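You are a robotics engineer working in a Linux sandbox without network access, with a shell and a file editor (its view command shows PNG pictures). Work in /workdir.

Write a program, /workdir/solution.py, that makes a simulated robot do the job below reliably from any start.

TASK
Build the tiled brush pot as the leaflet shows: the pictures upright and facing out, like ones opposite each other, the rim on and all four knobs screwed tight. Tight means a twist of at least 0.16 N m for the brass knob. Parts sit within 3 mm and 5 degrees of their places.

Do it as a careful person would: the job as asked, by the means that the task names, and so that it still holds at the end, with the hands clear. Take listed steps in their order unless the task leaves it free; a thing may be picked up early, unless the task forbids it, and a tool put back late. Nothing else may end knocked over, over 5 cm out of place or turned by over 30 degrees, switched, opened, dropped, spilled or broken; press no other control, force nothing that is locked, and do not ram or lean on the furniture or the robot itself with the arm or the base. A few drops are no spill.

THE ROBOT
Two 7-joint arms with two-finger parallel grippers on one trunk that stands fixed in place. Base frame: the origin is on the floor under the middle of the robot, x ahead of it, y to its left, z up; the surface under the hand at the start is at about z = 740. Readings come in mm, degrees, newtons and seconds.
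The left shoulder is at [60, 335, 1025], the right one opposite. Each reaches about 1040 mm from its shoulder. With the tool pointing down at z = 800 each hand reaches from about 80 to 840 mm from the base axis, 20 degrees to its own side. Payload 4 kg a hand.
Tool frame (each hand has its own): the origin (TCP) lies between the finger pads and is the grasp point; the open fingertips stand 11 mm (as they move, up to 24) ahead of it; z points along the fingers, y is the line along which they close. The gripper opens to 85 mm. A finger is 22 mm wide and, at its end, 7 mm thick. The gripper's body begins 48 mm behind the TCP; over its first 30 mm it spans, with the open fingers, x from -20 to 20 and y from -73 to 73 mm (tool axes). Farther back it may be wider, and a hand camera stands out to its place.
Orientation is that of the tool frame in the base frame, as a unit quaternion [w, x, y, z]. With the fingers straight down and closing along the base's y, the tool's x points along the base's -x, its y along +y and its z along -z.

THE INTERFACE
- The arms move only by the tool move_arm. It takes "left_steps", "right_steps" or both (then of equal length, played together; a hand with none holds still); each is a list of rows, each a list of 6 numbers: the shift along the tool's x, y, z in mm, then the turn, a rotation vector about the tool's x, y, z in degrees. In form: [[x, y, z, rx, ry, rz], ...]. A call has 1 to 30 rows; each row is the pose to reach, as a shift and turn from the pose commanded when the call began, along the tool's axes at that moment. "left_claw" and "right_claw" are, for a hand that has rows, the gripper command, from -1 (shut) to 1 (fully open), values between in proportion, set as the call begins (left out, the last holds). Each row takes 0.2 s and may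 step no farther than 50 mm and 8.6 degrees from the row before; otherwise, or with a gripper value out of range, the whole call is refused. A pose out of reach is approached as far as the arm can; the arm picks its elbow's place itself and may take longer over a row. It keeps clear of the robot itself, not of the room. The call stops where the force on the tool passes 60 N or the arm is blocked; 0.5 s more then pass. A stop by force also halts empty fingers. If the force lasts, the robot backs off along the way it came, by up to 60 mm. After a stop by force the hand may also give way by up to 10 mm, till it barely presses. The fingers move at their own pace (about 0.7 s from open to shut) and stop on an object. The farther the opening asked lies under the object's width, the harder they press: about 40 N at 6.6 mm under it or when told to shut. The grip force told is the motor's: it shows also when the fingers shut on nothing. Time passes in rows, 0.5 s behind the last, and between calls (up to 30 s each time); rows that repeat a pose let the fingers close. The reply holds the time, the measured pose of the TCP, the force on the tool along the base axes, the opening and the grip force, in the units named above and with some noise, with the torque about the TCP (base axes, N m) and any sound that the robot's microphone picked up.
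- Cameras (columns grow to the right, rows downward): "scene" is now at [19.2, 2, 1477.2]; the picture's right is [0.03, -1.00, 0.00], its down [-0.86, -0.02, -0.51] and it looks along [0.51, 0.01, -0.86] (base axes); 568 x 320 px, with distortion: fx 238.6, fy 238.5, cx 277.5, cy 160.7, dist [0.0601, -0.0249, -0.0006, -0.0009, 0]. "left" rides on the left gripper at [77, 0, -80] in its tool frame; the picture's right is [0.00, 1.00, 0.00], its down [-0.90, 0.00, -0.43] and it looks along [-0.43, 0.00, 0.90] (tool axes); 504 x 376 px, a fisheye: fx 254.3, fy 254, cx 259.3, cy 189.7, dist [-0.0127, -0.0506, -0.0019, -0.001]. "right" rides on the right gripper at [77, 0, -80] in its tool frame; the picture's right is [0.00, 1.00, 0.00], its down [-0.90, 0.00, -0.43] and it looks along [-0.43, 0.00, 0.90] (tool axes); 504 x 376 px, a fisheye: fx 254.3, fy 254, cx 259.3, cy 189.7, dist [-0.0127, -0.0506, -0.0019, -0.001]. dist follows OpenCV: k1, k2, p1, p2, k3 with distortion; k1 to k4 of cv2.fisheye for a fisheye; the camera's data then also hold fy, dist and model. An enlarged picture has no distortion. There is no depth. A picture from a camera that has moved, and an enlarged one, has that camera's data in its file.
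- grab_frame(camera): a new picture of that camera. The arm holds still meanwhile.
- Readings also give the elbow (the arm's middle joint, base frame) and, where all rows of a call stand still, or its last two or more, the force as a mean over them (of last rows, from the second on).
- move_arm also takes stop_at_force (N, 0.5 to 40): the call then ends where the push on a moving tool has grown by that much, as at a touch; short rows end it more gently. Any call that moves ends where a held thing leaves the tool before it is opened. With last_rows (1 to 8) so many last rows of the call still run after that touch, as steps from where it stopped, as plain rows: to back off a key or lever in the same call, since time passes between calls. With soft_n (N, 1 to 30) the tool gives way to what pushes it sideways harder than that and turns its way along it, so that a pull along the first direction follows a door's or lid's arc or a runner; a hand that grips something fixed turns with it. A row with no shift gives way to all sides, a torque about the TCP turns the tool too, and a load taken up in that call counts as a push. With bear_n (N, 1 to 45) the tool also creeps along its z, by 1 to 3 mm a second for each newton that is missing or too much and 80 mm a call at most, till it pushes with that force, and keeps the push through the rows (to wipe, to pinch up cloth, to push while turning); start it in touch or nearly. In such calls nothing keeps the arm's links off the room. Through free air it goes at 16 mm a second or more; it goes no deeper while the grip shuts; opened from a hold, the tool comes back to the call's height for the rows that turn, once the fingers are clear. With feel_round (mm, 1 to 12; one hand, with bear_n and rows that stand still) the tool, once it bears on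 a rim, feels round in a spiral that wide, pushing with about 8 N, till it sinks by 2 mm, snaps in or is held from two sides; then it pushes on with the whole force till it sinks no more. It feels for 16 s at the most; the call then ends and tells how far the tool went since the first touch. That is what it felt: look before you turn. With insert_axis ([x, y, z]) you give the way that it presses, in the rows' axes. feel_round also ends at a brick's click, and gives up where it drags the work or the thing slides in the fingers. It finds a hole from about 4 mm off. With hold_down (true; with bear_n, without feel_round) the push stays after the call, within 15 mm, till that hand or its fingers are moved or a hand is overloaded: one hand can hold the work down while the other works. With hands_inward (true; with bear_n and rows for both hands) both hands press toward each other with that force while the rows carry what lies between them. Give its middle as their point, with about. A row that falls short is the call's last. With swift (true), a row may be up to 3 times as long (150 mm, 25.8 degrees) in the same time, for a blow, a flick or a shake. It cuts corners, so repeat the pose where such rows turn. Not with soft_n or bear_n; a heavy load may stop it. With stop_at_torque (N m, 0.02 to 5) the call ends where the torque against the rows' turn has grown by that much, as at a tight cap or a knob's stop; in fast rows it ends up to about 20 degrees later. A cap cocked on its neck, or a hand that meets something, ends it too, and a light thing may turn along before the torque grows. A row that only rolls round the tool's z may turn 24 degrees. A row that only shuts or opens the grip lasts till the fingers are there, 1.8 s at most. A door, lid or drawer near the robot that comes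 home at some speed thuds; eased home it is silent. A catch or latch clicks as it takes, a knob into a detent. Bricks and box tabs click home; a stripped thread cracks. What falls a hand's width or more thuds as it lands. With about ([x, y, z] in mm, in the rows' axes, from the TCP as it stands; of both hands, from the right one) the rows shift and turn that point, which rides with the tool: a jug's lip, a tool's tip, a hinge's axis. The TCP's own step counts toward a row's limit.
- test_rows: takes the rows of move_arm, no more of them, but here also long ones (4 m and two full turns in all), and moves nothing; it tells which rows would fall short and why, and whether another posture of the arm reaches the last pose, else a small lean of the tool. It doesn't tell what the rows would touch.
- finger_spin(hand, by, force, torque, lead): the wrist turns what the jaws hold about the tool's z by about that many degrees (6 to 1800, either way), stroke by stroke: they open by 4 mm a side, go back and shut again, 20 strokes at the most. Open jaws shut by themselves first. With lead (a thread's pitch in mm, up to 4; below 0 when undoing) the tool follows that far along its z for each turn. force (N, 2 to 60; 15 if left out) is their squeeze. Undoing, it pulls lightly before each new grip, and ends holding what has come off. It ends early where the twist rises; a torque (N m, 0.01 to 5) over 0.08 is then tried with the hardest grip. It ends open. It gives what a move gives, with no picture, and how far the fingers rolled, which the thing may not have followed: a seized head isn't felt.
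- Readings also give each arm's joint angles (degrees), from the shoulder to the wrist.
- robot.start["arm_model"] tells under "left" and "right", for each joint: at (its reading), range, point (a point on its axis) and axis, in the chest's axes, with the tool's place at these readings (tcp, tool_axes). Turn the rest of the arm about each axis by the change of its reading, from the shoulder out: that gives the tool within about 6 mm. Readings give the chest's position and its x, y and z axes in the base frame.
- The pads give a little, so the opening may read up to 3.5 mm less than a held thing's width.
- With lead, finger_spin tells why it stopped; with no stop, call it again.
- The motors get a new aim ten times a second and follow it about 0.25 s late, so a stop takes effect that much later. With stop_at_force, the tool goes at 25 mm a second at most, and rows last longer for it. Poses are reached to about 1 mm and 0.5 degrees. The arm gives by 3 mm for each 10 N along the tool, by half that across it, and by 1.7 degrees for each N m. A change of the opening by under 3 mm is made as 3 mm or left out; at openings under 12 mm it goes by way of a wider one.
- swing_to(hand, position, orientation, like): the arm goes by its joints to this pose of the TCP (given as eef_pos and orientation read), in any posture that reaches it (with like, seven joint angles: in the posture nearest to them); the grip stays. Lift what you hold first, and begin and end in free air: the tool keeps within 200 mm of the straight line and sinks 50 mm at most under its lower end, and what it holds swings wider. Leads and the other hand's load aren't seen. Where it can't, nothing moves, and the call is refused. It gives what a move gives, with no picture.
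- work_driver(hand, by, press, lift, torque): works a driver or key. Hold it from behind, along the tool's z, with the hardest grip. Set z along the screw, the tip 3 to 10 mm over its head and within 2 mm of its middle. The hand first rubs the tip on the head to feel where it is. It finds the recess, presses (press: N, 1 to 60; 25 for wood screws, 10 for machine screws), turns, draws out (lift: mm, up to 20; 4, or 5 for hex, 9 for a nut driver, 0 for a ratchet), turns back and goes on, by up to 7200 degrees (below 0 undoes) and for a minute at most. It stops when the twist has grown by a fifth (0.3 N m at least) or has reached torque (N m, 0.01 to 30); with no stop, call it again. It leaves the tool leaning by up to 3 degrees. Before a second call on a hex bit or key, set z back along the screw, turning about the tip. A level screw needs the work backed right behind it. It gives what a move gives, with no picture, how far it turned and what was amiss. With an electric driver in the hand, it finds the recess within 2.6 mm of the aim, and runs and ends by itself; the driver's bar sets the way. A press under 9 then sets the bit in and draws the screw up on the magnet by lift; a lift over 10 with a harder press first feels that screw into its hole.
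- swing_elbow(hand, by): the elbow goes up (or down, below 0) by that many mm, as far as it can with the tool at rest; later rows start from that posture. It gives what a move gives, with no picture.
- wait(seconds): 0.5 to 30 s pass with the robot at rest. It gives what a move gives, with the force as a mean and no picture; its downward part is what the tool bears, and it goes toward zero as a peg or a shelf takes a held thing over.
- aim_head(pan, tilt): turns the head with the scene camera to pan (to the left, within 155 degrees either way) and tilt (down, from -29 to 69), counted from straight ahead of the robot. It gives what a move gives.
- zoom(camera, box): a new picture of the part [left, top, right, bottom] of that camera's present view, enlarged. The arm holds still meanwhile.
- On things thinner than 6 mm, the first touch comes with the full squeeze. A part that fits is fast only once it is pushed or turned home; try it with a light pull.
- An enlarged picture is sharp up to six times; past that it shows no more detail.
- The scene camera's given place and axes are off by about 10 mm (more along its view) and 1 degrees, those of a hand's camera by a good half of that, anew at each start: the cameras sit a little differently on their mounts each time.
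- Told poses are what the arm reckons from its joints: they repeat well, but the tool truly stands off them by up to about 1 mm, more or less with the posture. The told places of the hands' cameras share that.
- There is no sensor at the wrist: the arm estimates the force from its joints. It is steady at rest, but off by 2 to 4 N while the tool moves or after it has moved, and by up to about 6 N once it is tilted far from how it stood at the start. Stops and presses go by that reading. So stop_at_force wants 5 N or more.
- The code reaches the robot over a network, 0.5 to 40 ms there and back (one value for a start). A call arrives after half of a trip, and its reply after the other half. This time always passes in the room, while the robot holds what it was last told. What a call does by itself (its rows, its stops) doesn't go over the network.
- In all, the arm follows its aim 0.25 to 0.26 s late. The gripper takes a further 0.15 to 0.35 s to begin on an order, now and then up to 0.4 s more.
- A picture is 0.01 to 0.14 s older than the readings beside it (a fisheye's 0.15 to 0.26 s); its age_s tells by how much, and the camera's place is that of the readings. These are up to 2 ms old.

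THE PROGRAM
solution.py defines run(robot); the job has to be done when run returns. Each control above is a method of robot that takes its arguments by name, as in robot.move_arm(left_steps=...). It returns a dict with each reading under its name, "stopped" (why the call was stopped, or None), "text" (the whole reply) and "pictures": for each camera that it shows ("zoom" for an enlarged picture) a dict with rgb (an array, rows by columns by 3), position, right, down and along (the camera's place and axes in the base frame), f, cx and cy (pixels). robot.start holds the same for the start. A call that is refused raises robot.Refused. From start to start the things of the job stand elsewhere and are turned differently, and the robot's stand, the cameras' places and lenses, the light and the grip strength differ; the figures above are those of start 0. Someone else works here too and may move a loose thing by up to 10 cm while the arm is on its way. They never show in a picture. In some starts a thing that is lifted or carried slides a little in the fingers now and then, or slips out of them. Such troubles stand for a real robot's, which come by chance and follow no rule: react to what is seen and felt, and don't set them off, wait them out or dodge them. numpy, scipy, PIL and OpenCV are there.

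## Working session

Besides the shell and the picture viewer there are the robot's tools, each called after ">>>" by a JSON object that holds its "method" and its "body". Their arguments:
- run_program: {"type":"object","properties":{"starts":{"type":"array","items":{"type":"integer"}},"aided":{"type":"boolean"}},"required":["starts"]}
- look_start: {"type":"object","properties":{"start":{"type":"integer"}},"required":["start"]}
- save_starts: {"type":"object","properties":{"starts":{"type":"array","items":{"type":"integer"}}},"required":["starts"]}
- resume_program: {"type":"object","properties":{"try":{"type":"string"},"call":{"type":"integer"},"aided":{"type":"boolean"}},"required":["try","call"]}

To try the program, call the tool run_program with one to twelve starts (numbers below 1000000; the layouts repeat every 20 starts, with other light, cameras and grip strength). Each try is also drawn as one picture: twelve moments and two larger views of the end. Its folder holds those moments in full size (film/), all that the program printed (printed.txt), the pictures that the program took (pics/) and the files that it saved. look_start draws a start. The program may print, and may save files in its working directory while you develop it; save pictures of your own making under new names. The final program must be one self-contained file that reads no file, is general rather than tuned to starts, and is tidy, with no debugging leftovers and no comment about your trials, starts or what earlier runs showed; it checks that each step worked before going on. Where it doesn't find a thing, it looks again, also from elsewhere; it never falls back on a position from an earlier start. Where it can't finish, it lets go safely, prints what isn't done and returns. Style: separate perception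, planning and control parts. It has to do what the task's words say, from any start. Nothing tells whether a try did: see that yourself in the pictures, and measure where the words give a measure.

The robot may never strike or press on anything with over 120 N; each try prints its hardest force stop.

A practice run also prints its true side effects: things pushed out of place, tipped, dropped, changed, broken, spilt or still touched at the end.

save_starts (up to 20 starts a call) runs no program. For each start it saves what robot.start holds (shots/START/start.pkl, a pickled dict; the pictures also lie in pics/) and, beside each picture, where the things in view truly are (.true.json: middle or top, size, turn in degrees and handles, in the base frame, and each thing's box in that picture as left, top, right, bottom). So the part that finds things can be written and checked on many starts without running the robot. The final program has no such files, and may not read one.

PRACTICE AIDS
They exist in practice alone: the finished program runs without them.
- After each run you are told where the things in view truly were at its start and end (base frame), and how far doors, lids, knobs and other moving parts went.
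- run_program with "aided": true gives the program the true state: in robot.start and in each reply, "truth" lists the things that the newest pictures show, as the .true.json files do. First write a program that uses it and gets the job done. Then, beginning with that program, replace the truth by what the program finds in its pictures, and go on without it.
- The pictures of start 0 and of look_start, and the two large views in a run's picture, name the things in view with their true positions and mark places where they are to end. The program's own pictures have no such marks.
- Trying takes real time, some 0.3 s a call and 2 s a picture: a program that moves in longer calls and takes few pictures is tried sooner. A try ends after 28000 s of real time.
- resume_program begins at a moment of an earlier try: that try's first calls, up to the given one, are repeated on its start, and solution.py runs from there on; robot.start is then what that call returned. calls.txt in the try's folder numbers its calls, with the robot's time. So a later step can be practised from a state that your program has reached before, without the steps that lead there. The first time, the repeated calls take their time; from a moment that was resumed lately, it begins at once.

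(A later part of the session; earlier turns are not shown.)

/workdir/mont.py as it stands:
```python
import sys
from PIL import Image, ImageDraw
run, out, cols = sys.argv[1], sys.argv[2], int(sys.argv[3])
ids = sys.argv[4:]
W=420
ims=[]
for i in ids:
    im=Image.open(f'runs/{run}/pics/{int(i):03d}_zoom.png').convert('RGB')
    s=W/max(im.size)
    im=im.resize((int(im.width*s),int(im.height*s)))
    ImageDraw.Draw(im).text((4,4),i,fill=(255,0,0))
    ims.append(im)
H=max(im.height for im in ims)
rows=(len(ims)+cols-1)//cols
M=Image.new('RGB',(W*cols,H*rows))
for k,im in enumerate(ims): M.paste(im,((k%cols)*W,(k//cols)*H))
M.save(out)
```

View /workdir/m.png

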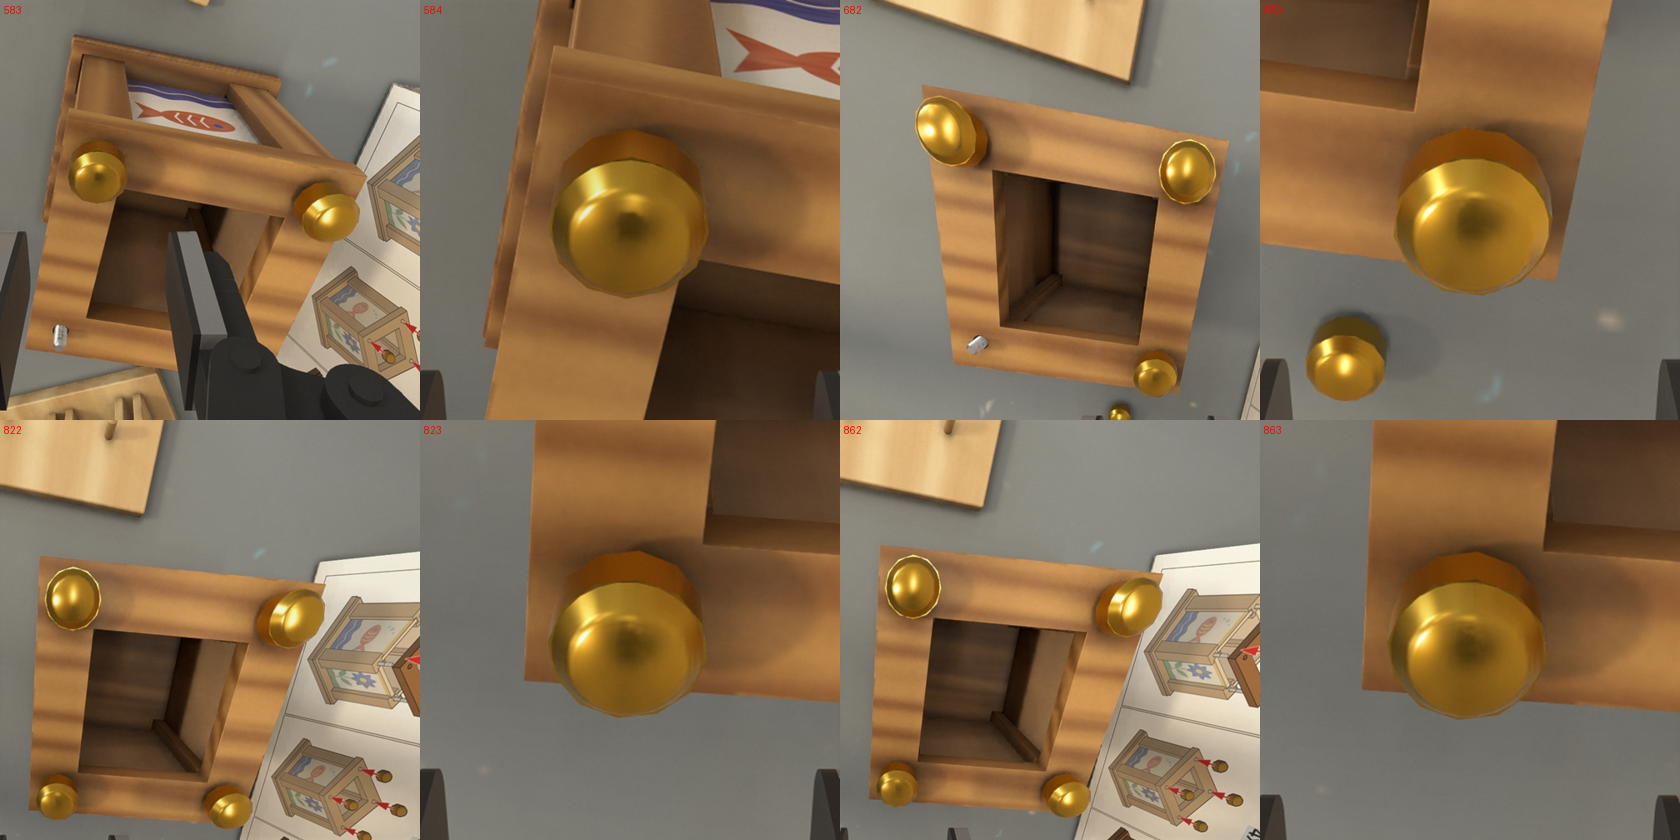

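>>> {"method": "run_program", "body": {"starts": [102,104,108,90,92]}}

```text
start 102: the program ran to its end; ended at 1981 s after 834 calls; force stops 0; side effects: none; picture: runs/047_start102/film.png
truly, at the start (base frame, mm): pot base middle [408.0, 59.0, 809.0], turned -124.0 degrees; grooved post middle [354.0, 230.0, 804.0], turned -94.0 degrees; tall fish tile middle [368.0, -253.0, 802.0], turned -81.0 degrees; grooved post middle [416.0, 226.0, 804.0], turned -4.0 degrees; tall flower tile middle [429.0, -243.0, 802.0], turned -81.0 degrees; grooved post middle [478.0, 222.0, 804.0], turned -94.0 degrees; tall fish tile middle [490.0, -233.0, 802.0], turned -81.0 degrees; grooved post middle [540.0, 218.0, 804.0], turned 176.0 degrees; tall flower tile middle [551.0, -223.0, 802.0], turned -81.0 degrees; square rim middle [662.0, 330.0, 746.0], turned -84.0 degrees; brass knob middle [652.0, -292.0, 749.0], turned -81.0 degrees; brass knob middle [525.0, -77.0, 749.0], turned 78.0 degrees; brass knob middle [651.0, -176.0, 749.0], turned -120.0 degrees; brass knob middle [563.0, -336.0, 749.0], turned 65.0 degrees; tile rack middle [459.0, -238.0, 759.0], turned -81.0 degrees; peg stand middle [447.0, 224.0, 757.0], turned -94.0 degrees
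truly, at the end (base frame, mm): pot base middle [407.0, 50.0, 809.0], turned -124.0 degrees; grooved post middle [344.0, 38.0, 804.0], turned -36.0 degrees; tall fish tile middle [433.0, 87.0, 807.0], turned 146.0 degrees; grooved post middle [418.0, -13.0, 804.0], turned 56.0 degrees; tall flower tile middle [370.0, 75.0, 807.0], turned -125.0 degrees; grooved post middle [395.0, 112.0, 804.0], turned -124.0 degrees; tall fish tile middle [381.0, 13.0, 807.0], turned -35.0 degrees; grooved post middle [470.0, 61.0, 804.0], turned 145.0 degrees; tall flower tile middle [443.0, 24.0, 807.0], turned 55.0 degrees; square rim middle [407.0, 49.0, 863.0], turned -124.0 degrees; brass knob middle [469.0, 61.0, 878.0], turned -63.0 degrees; brass knob middle [395.0, 112.0, 878.0], turned 80.0 degrees; brass knob middle [418.0, -13.0, 878.0], turned -98.0 degrees; brass knob middle [344.0, 38.0, 878.0], turned 120.0 degrees; unfired yellow dish middle [421.0, 590.0, 750.0], turned -95.0 degrees; unfired yellow dish middle [334.0, 590.0, 750.0], turned -83.0 degrees
Looking again: the knob is not where it was.
The pot is built; its knobs bore twists of [0.3, 0.3, 0.3, 0.3] N m.

start 104: the program ran to its end; ended at 2004 s after 817 calls; force stops 0; side effects: none; picture: runs/047_start104/film.png
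truly, at the start (base frame, mm): pot base middle [596.0, -17.0, 809.0], turned 25.0 degrees; grooved post middle [411.0, 151.0, 804.0], turned -87.0 degrees; tall fish tile middle [483.0, -269.0, 802.0], turned -102.0 degrees; grooved post middle [473.0, 154.0, 804.0], turned 3.0 degrees; tall flower tile middle [544.0, -282.0, 802.0], turned -102.0 degrees; grooved post middle [535.0, 157.0, 804.0], turned -87.0 degrees; tall fish tile middle [605.0, -294.0, 802.0], turned -102.0 degrees; grooved post middle [597.0, 160.0, 804.0], turned -177.0 degrees; tall flower tile middle [665.0, -307.0, 802.0], turned -102.0 degrees; square rim middle [633.0, 305.0, 746.0], turned -45.0 degrees; brass knob middle [634.0, -165.0, 749.0], turned 100.0 degrees; brass knob middle [392.0, -415.0, 749.0], turned 88.0 degrees; brass knob middle [467.0, -94.0, 749.0], turned 163.0 degrees; brass knob middle [747.0, -349.0, 749.0], turned 53.0 degrees; peg stand middle [504.0, 156.0, 757.0], turned -87.0 degrees; tile rack middle [574.0, -288.0, 759.0], turned -102.0 degrees
truly, at the end (base frame, mm): pot base middle [597.0, -18.0, 809.0], turned 24.0 degrees; grooved post middle [656.0, -41.0, 804.0], turned 114.0 degrees; tall fish tile middle [638.0, 0.0, 807.0], turned 114.0 degrees; grooved post middle [574.0, -78.0, 804.0], turned 26.0 degrees; tall flower tile middle [579.0, 22.0, 807.0], turned -156.0 degrees; grooved post middle [537.0, 4.0, 804.0], turned -68.0 degrees; tall fish tile middle [556.0, -36.0, 807.0], turned -66.0 degrees; grooved post middle [620.0, 41.0, 804.0], turned -156.0 degrees; tall flower tile middle [616.0, -58.0, 807.0], turned 24.0 degrees; square rim middle [596.0, -18.0, 863.0], turned -66.0 degrees; brass knob middle [574.0, -78.0, 878.0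], turned 80.0 degrees; brass knob middle [537.0, 4.0, 878.0], turned 114.0 degrees; brass knob middle [656.0, -41.0, 878.0], turned 179.0 degrees; brass knob middle [619.0, 41.0, 878.0], turned 51.0 degrees; unfired yellow dish middle [434.0, 540.0, 750.0], turned -83.0 degrees; unfired teal cup middle [519.0, 630.0, 762.0], turned -95.0 degrees
The pot is built; its knobs bore twists of [0.26, 0.3, 0.3, 0.21] N m.

start 108: the program ran to its end; ended at 2399 s after 1013 calls; force stops 0; side effects: none; picture: runs/047_start108/film.png
truly, at the start (base frame, mm): pot base middle [635.0, -57.0, 809.0], turned -52.0 degrees; grooved post middle [445.0, 117.0, 804.0], turned -95.0 degrees; tall fish tile middle [535.0, -254.0, 802.0], turned -87.0 degrees; grooved post middle [507.0, 111.0, 804.0], turned -5.0 degrees; tall flower tile middle [596.0, -251.0, 802.0], turned -87.0 degrees; grooved post middle [569.0, 106.0, 804.0], turned -95.0 degrees; tall fish tile middle [658.0, -248.0, 802.0], turned -87.0 degrees; grooved post middle [631.0, 100.0, 804.0], turned 175.0 degrees; tall flower tile middle [720.0, -244.0, 802.0], turned -87.0 degrees; square rim middle [523.0, 261.0, 746.0], turned 57.0 degrees; brass knob middle [504.0, -39.0, 749.0], turned -128.0 degrees; brass knob middle [428.0, -225.0, 749.0], turned 21.0 degrees; brass knob middle [439.0, -297.0, 749.0], turned 82.0 degrees; brass knob middle [449.0, -444.0, 749.0], turned 85.0 degrees; peg stand middle [538.0, 109.0, 757.0], turned -95.0 degrees; tile rack middle [627.0, -249.0, 759.0], turned -87.0 degrees
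truly, at the end (base frame, mm): pot base middle [623.0, -59.0, 809.0], turned -53.0 degrees; grooved post middle [686.0, -67.0, 804.0], turned 127.0 degrees; tall fish tile middle [659.0, -32.0, 807.0], turned 127.0 degrees; grooved post middle [614.0, -122.0, 804.0], turned 38.0 degrees; tall flower tile middle [650.0, -94.0, 807.0], turned 37.0 degrees; grooved post middle [560.0, -51.0, 804.0], turned -53.0 degrees; tall fish tile middle [587.0, -86.0, 807.0], turned -52.0 degrees; grooved post middle [632.0, 4.0, 804.0], turned -143.0 degrees; tall flower tile middle [597.0, -23.0, 807.0], turned -143.0 degrees; square rim middle [623.0, -59.0, 863.0], turned 37.0 degrees; brass knob middle [614.0, -122.0, 878.0], turned -149.0 degrees; brass knob middle [632.0, 4.0, 878.0], turned 0.0 degrees; brass knob middle [686.0, -68.0, 878.0], turned -86.0 degrees; brass knob middle [560.0, -51.0, 878.0], turned 93.0 degrees; unfired yellow dish middle [434.0, 540.0, 750.0], turned -83.0 degrees; unfired teal cup middle [519.0, 630.0, 762.0], turned -95.0 degrees
Looking again: the rim slipped out of the fingers.
Looking again: the rim slipped out of the fingers.
Looking again: the fingers did not shut on the rim.
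Looking again: the rim slipped out of the fingers.
The pot is built; its knobs bore twists of [0.3, 0.3, 0.3, 0.3] N m.

start 90: the program ran to its end; ended at 1925 s after 794 calls; force stops 0; side effects: none; picture: runs/047_start90/film.png
truly, at the start (base frame, mm): pot base middle [479.0, 34.0, 809.0], turned -175.0 degrees; grooved post middle [439.0, 175.0, 804.0], turned -93.0 degrees; tall fish tile middle [473.0, -198.0, 802.0], turned -104.0 degrees; grooved post middle [501.0, 172.0, 804.0], turned -3.0 degrees; tall flower tile middle [533.0, -213.0, 802.0], turned -104.0 degrees; grooved post middle [562.0, 168.0, 804.0], turned -93.0 degrees; tall fish tile middle [594.0, -228.0, 802.0], turned -104.0 degrees; grooved post middle [624.0, 165.0, 804.0], turned 177.0 degrees; tall flower tile middle [654.0, -243.0, 802.0], turned -104.0 degrees; square rim middle [528.0, 371.0, 746.0], turned -93.0 degrees; brass knob middle [525.0, -356.0, 749.0], turned -6.0 degrees; brass knob middle [461.0, -101.0, 749.0], turned -5.0 degrees; brass knob middle [688.0, -414.0, 749.0], turned -39.0 degrees; brass knob middle [605.0, -519.0, 749.0], turned 21.0 degrees; peg stand middle [531.0, 170.0, 757.0], turned -93.0 degrees; tile rack middle [564.0, -220.0, 759.0], turned -104.0 degrees
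truly, at the end (base frame, mm): pot base middle [480.0, 32.0, 809.0], turned -172.0 degrees; grooved post middle [532.0, -7.0, 804.0], turned 98.0 degrees; tall fish tile middle [525.0, 37.0, 807.0], turned 98.0 degrees; grooved post middle [442.0, -19.0, 804.0], turned 9.0 degrees; tall flower tile middle [475.0, 77.0, 807.0], turned -173.0 degrees; grooved post middle [429.0, 71.0, 804.0], turned -83.0 degrees; tall fish tile middle [436.0, 27.0, 807.0], turned -82.0 degrees; grooved post middle [519.0, 83.0, 804.0], turned -172.0 degrees; tall flower tile middle [487.0, -13.0, 807.0], turned 7.0 degrees; square rim middle [480.0, 32.0, 863.0], turned -172.0 degrees; brass knob middle [442.0, -19.0, 878.0], turned 3.0 degrees; brass knob middle [519.0, 83.0, 878.0], turned -27.0 degrees; brass knob middle [531.0, -6.0, 878.0], turned -27.0 degrees; brass knob middle [430.0, 71.0, 878.0], turned 61.0 degrees; unfired yellow dish middle [384.0, 540.0, 750.0], turned -83.0 degrees; unfired teal cup middle [469.0, 630.0, 762.0], turned -95.0 degrees
The pot is built; its knobs bore twists of [0.3, 0.3, 0.26, 0.26] N m.

start 92: the program ran to its end; ended at 2054 s after 840 calls; force stops 0; side effects: none; picture: runs/047_start92/film.png
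truly, at the start (base frame, mm): pot base middle [640.0, -83.0, 809.0], turned -171.0 degrees; grooved post middle [475.0, 191.0, 804.0], turned -119.0 degrees; tall fish tile middle [512.0, -334.0, 802.0], turned -75.0 degrees; grooved post middle [529.0, 162.0, 804.0], turned -29.0 degrees; tall flower tile middle [572.0, -318.0, 802.0], turned -75.0 degrees; grooved post middle [583.0, 132.0, 804.0], turned -119.0 degrees; tall fish tile middle [632.0, -302.0, 802.0], turned -75.0 degrees; grooved post middle [638.0, 102.0, 804.0], turned 151.0 degrees; tall flower tile middle [692.0, -286.0, 802.0], turned -75.0 degrees; square rim middle [614.0, 354.0, 746.0], turned 99.0 degrees; brass knob middle [531.0, -199.0, 749.0], turned -78.0 degrees; brass knob middle [392.0, -218.0, 749.0], turned -55.0 degrees; brass knob middle [505.0, -7.0, 749.0], turned -156.0 degrees; brass knob middle [504.0, -506.0, 749.0], turned 135.0 degrees; peg stand middle [556.0, 147.0, 757.0], turned -119.0 degrees; tile rack middle [602.0, -310.0, 759.0], turned -75.0 degrees
truly, at the end (base frame, mm): pot base middle [631.0, -100.0, 809.0], turned -172.0 degrees; grooved post middle [683.0, -138.0, 804.0], turned 99.0 degrees; tall fish tile middle [676.0, -94.0, 807.0], turned 98.0 degrees; grooved post middle [593.0, -152.0, 804.0], turned 7.0 degrees; tall flower tile middle [638.0, -145.0, 807.0], turned 8.0 degrees; grooved post middle [580.0, -62.0, 804.0], turned -83.0 degrees; tall fish tile middle [587.0, -106.0, 807.0], turned -81.0 degrees; grooved post middle [670.0, -50.0, 804.0], turned -172.0 degrees; tall flower tile middle [625.0, -57.0, 807.0], turned -172.0 degrees; square rim middle [631.0, -101.0, 863.0], turned 98.0 degrees; brass knob middle [593.0, -151.0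, 878.0], turned -83.0 degrees; brass knob middle [669.0, -49.0, 878.0], turned -18.0 degrees; brass knob middle [580.0, -62.0, 878.0], turned 152.0 degrees; brass knob middle [682.0, -138.0, 878.0], turned 152.0 degrees; unfired yellow dish middle [434.0, 540.0, 750.0], turned -83.0 degrees; unfired teal cup middle [519.0, 630.0, 762.0], turned -95.0 degrees
The pot is built; its knobs bore twists of [0.3, 0.3, 0.3, 0.3] N m.
```

View /workdir/runs/047_start108/film.png

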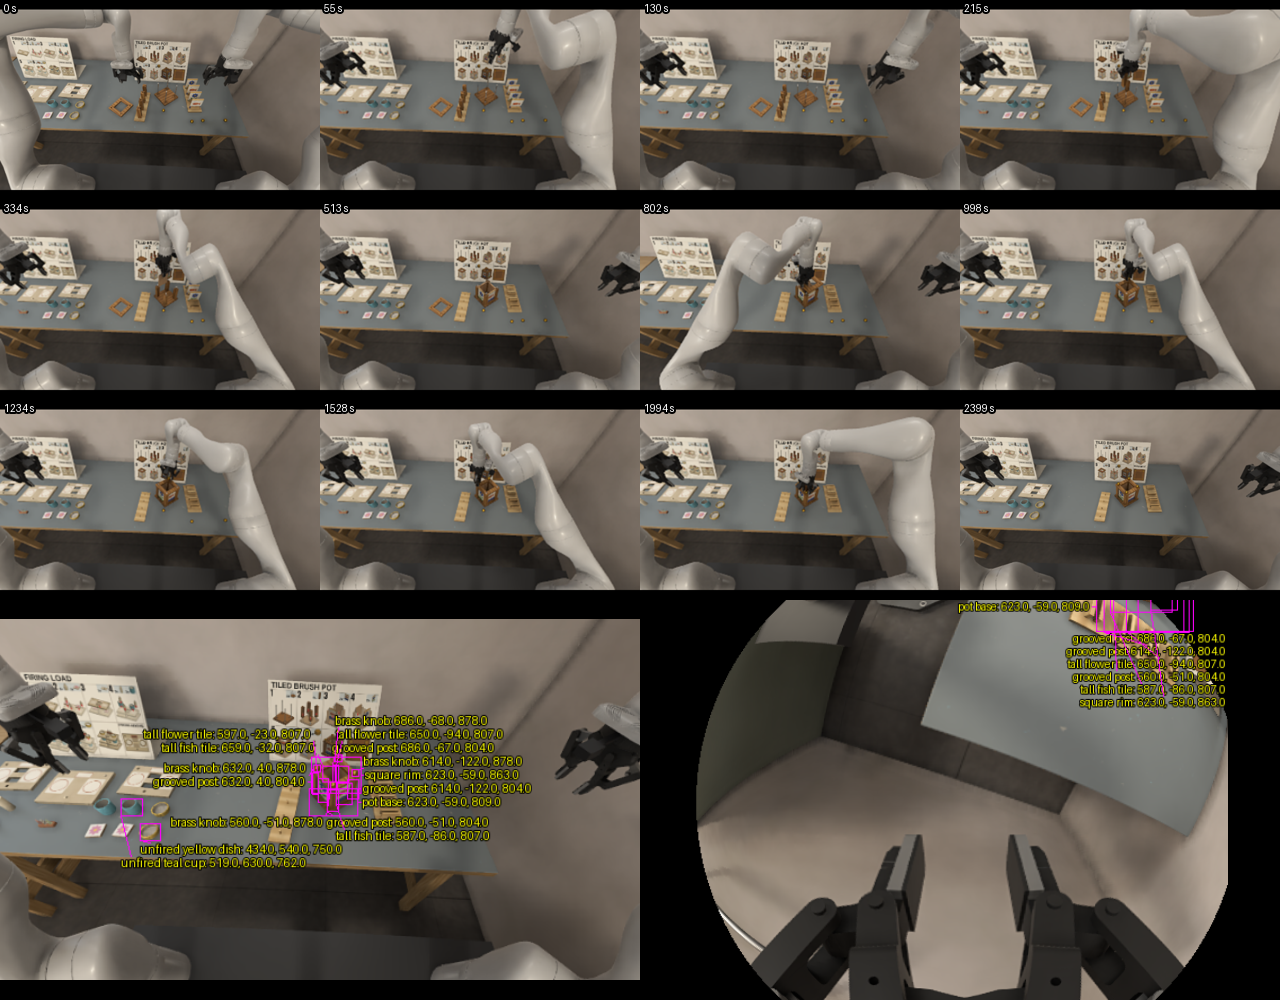

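```bash
cd /workdir; ls runs/047_start108/pics | grep png | tr '\n' ' '; echo; cat runs/047_start108/printed.txt; wc -l src/*; sed -n 290,560p runs/047_start108/calls.txt | awk '{printf "%s:%s:%s ", $1,$2,$4}'
```

```text
000_left.png 000_right.png 000_scene.png 007_zoom.png 010_zoom.png 012_zoom.png 014_zoom.png 018_zoom.png 020_zoom.png 023_zoom.png 025_zoom.png 029_zoom.png 032_zoom.png 034_zoom.png 037_zoom.png 039_zoom.png 048_zoom.png 050_zoom.png 053_zoom.png 055_zoom.png 058_zoom.png 064_zoom.png 065_zoom.png 066_zoom.png 067_zoom.png 073_zoom.png 074_zoom.png 075_zoom.png 076_zoom.png 090_zoom.png 092_zoom.png 094_zoom.png 096_zoom.png 100_zoom.png 1026_zoom.png 1027_zoom.png 103_zoom.png 1053_zoom.png 1054_zoom.png 105_zoom.png 107_zoom.png 114_zoom.png 119_zoom.png 123_zoom.png 124_zoom.png 134_zoom.png 139_zoom.png 144_zoom.png 147_zoom.png 148_zoom.png 160_zoom.png 164_zoom.png 170_zoom.png 174_zoom.png 175_zoom.png 186_zoom.png 190_zoom.png 195_zoom.png 201_zoom.png 202_zoom.png 212_zoom.png 217_zoom.png 223_zoom.png 229_zoom.png 230_zoom.png 243_zoom.png 248_zoom.png 253_zoom.png 259_zoom.png 260_zoom.png 274_zoom.png 280_zoom.png 285_zoom.png 292_zoom.png 293_zoom.png 306_zoom.png 310_zoom.png 315_zoom.png 321_zoom.png 322_zoom.png 337_zoom.png 344_zoom.png 352_zoom.png 354_zoom.png 356_zoom.png 358_zoom.png 362_zoom.png 364_zoom.png 366_zoom.png 368_zoom.png 371_zoom.png 374_zoom.png 380_zoom.png 383_zoom.png 392_zoom.png 394_zoom.png 396_zoom.png 398_zoom.png 401_zoom.png 403_zoom.png 405_zoom.png 407_zoom.png 411_zoom.png 414_zoom.png 419_zoom.png 422_zoom.png 431_zoom.png 433_zoom.png 435_zoom.png 437_zoom.png 440_zoom.png 442_zoom.png 444_zoom.png 446_zoom.png 450_zoom.png 452_zoom.png 457_zoom.png 460_zoom.png 465_zoom.png 471_zoom.png 473_zoom.png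 475_zoom.png 477_zoom.png 480_zoom.png 482_zoom.png 484_zoom.png 486_zoom.png 490_zoom.png 492_zoom.png 498_zoom.png 501_zoom.png 506_zoom.png 511_zoom.png 512_zoom.png 523_zoom.png 527_zoom.png 532_zoom.png 538_zoom.png 539_zoom.png 551_zoom.png 552_zoom.png 592_zoom.png 593_zoom.png 623_zoom.png 624_zoom.png 633_zoom.png 634_zoom.png 642_zoom.png 643_zoom.png 651_zoom.png 652_zoom.png 661_zoom.png 662_zoom.png 673_zoom.png 674_zoom.png 686_zoom.png 687_zoom.png 718_zoom.png 723_zoom.png 729_zoom.png 730_zoom.png 740_zoom.png 741_zoom.png 781_zoom.png 782_zoom.png 812_zoom.png 813_zoom.png 842_zoom.png 848_zoom.png 854_zoom.png 855_zoom.png 863_zoom.png 864_zoom.png 906_zoom.png 907_zoom.png 934_zoom.png 935_zoom.png 966_zoom.png 971_zoom.png 975_zoom.png 976_zoom.png 987_zoom.png 988_zoom.png 
Looking again: the rim slipped out of the fingers.
Looking again: the rim slipped out of the fingers.
Looking again: the fingers did not shut on the rim.
Looking again: the rim slipped out of the fingers.
The pot is built; its knobs bore twists of [0.3, 0.3, 0.3, 0.3] N m.
    51 src/arm0.py
   257 src/control.py
    94 src/debug.py
   286 src/edges.py
    26 src/exp1.py
    12 src/exp10.py
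     4 src/exp11.py
    12 src/exp12.py
    10 src/exp13.py
     1 src/exp14.py
    43 src/exp2.py
    11 src/exp3.py
    33 src/exp4.py
    34 src/exp5.py
    32 src/exp6.py
    30 src/exp7.py
    35 src/exp8.py
    13 src/exp9.py
   107 src/geometry.py
     7 src/head.py
   607 src/job.py
   322 src/parts.py
   365 src/planning.py
   158 src/regrip.py
   252 src/strays.py
   161 src/survey.py
  2963 total
290:465.2:move_arm 291:466.7:move_arm 292:470.7:move_arm 293:472.9:move_arm 294:474.2:move_arm 295:475.3:move_arm 296:477.1:move_arm 297:477.1:zoom 298:478.3:move_arm 299:480.1:move_arm 300:483.7:move_arm 301:486.1:move_arm 302:489.2:move_arm 303:489.2:zoom 304:490.3:move_arm 305:493.4:move_arm 306:494.7:move_arm 307:496.1:move_arm 308:497.5:move_arm 309:499.9:move_arm 310:502.0:move_arm 311:502.0:zoom 312:504.2:move_arm 313:504.2:zoom 314:506.8:move_arm 315:506.8:zoom 316:508.8:move_arm 317:508.8:zoom 318:513.0:move_arm 319:515.3:move_arm 320:515.4:zoom 321:517.5:move_arm 322:517.5:zoom 323:520.1:move_arm 324:520.1:zoom 325:522.1:move_arm 326:522.1:zoom 327:533.3:move_arm 328:535.7:move_arm 329:535.7:zoom 330:538.7:move_arm 331:539.8:move_arm 332:539.9:zoom 333:541.5:move_arm 334:545.8:move_arm 335:549.9:move_arm 336:552.2:move_arm 337:552.2:zoom 338:556.7:move_arm 339:558.9:move_arm 340:558.9:zoom 341:559.9:move_arm 342:563.0:move_arm 343:564.9:move_arm 344:566.1:move_arm 345:567.7:move_arm 346:570.0:move_arm 347:572.1:move_arm 348:572.2:zoom 349:574.3:move_arm 350:574.4:zoom 351:576.9:move_arm 352:576.9:zoom 353:578.9:move_arm 354:578.9:zoom 355:583.1:move_arm 356:585.4:move_arm 357:585.5:zoom 358:587.6:move_arm 359:587.7:zoom 360:590.2:move_arm 361:590.3:zoom 362:592.3:move_arm 363:592.3:zoom 364:603.2:move_arm 365:605.6:move_arm 366:605.6:zoom 367:608.6:move_arm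 368:609.9:move_arm 369:609.9:zoom 370:611.6:move_arm 371:615.8:move_arm 372:619.9:move_arm 373:622.3:move_arm 374:622.3:zoom 375:624.5:move_arm 376:626.6:move_arm 377:626.7:zoom 378:627.7:move_arm 379:630.6:move_arm 380:632.2:move_arm 381:634.6:move_arm 382:636.0:move_arm 383:638.1:move_arm 384:642.5:move_arm 385:642.5:zoom 386:644.7:move_arm 387:644.7:zoom 388:647.3:move_arm 389:647.3:zoom 390:649.4:move_arm 391:649.4:zoom 392:652.6:move_arm 393:655.2:move_arm 394:655.2:zoom 395:657.5:move_arm 396:657.5:zoom 397:660.1:move_arm 398:660.1:zoom 399:662.1:move_arm 400:662.1:zoom 401:683.8:move_arm 402:686.2:move_arm 403:686.2:zoom 404:690.4:move_arm 405:690.4:zoom 406:692.0:move_arm 407:696.9:move_arm 408:699.0:move_arm 409:701.4:move_arm 410:701.4:zoom 411:705.9:move_arm 412:708.1:move_arm 413:708.1:zoom 414:709.2:move_arm 415:712.2:move_arm 416:713.5:move_arm 417:715.2:move_arm 418:715.3:zoom 419:717.0:move_arm 420:718.5:move_arm 421:720.1:move_arm 422:726.7:move_arm 423:726.7:zoom 424:728.9:move_arm 425:728.9:zoom 426:731.5:move_arm 427:731.5:zoom 428:733.5:move_arm 429:733.5:zoom 430:737.4:move_arm 431:740.0:move_arm 432:740.0:zoom 433:742.2:move_arm 434:742.2:zoom 435:744.8:move_arm 436:744.8:zoom 437:746.8:move_arm 438:746.8:zoom 439:760.0:move_arm 440:762.4:move_arm 441:762.4:zoom 442:766.6:move_arm 443:766.6:zoom 444:768.2:move_arm 445:772.9:move_arm 446:776.1:swing_to 447:779.0:move_arm 448:781.4:move_arm 449:781.4:zoom 450:786.2:move_arm 451:788.5:move_arm 452:788.5:zoom 453:789.6:move_arm 454:792.8:move_arm 455:794.6:move_arm 456:796.4:move_arm 457:796.4:zoom 458:799.1:move_arm 459:802.4:move_arm 460:803.5:move_arm 461:803.6:zoom 462:804.0:zoom 463:805.5:move_arm 464:806.6:move_arm 465:807.4:move_arm 466:808.1:move_arm 467:810.0:move_arm 468:811.1:move_arm 469:813.6:move_arm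 470:815.3:move_arm 471:816.5:move_arm 472:818.4:move_arm 473:818.4:zoom 474:822.0:move_arm 475:825.7:move_arm 476:828.1:move_arm 477:828.1:zoom 478:829.4:move_arm 479:831.9:move_arm 480:833.1:move_arm 481:834.6:move_arm 482:834.7:zoom 483:835.9:move_arm 484:837.8:move_arm 485:839.3:move_arm 486:841.1:move_arm 487:842.2:move_arm 488:842.3:zoom 489:842.7:zoom 490:843.5:move_arm 491:844.7:move_arm 492:846.7:move_arm 493:848.2:move_arm 494:849.3:move_arm 495:850.3:move_arm 496:852.4:move_arm 497:857.2:move_arm 498:860.9:move_arm 499:863.2:move_arm 500:863.2:zoom 501:863.8:zoom 502:865.3:move_arm 503:866.6:move_arm 504:868.7:move_arm 505:874.0:move_arm 506:876.8:move_arm 507:882.1:move_arm 508:882.9:move_arm 509:883.6:move_arm 510:884.8:move_arm 511:890.2:move_arm 512:891.5:move_arm 513:896.9:move_arm 514:897.7:move_arm 515:898.4:move_arm 516:899.7:move_arm 517:905.9:move_arm 518:907.1:move_arm 519:912.4:move_arm 520:913.2:move_arm 521:914.3:move_arm 522:919.7:move_arm 523:920.8:move_arm 524:926.2:move_arm 525:926.9:move_arm 526:927.7:move_arm 527:928.4:move_arm 528:929.8:move_arm 529:935.1:move_arm 530:936.5:move_arm 531:941.8:move_arm 532:942.6:move_arm 533:943.7:move_arm 534:949.1:move_arm 535:950.2:move_arm 536:951.5:move_arm 537:955.9:move_arm 538:960.7:move_arm 539:960.8:zoom 540:961.2:zoom 541:962.8:move_arm 542:963.9:move_arm 543:964.6:move_arm 544:965.4:move_arm 545:966.1:move_arm 546:974.2:finger_spin 547:982.3:finger_spin 548:997.8:finger_spin 549:1009.8:finger_spin 550:1015.6:finger_spin 551:1020.7:finger_spin 552:1025.9:finger_spin 553:1037.7:finger_spin 554:1042.9:finger_spin 555:1048.3:finger_spin 556:1053.5:finger_spin 557:1065.6:finger_spin 558:1071.1:finger_spin 559:1076.3:finger_spin 560:1081.7:finger_spin 
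```

```bash
cd /workdir && python mont.py 047_start108 m.png 4 337 344 371 374 380 383 411 414 419 422 450 452 457 460 465 490 492 498 501 506
```

```text
(no output)
```

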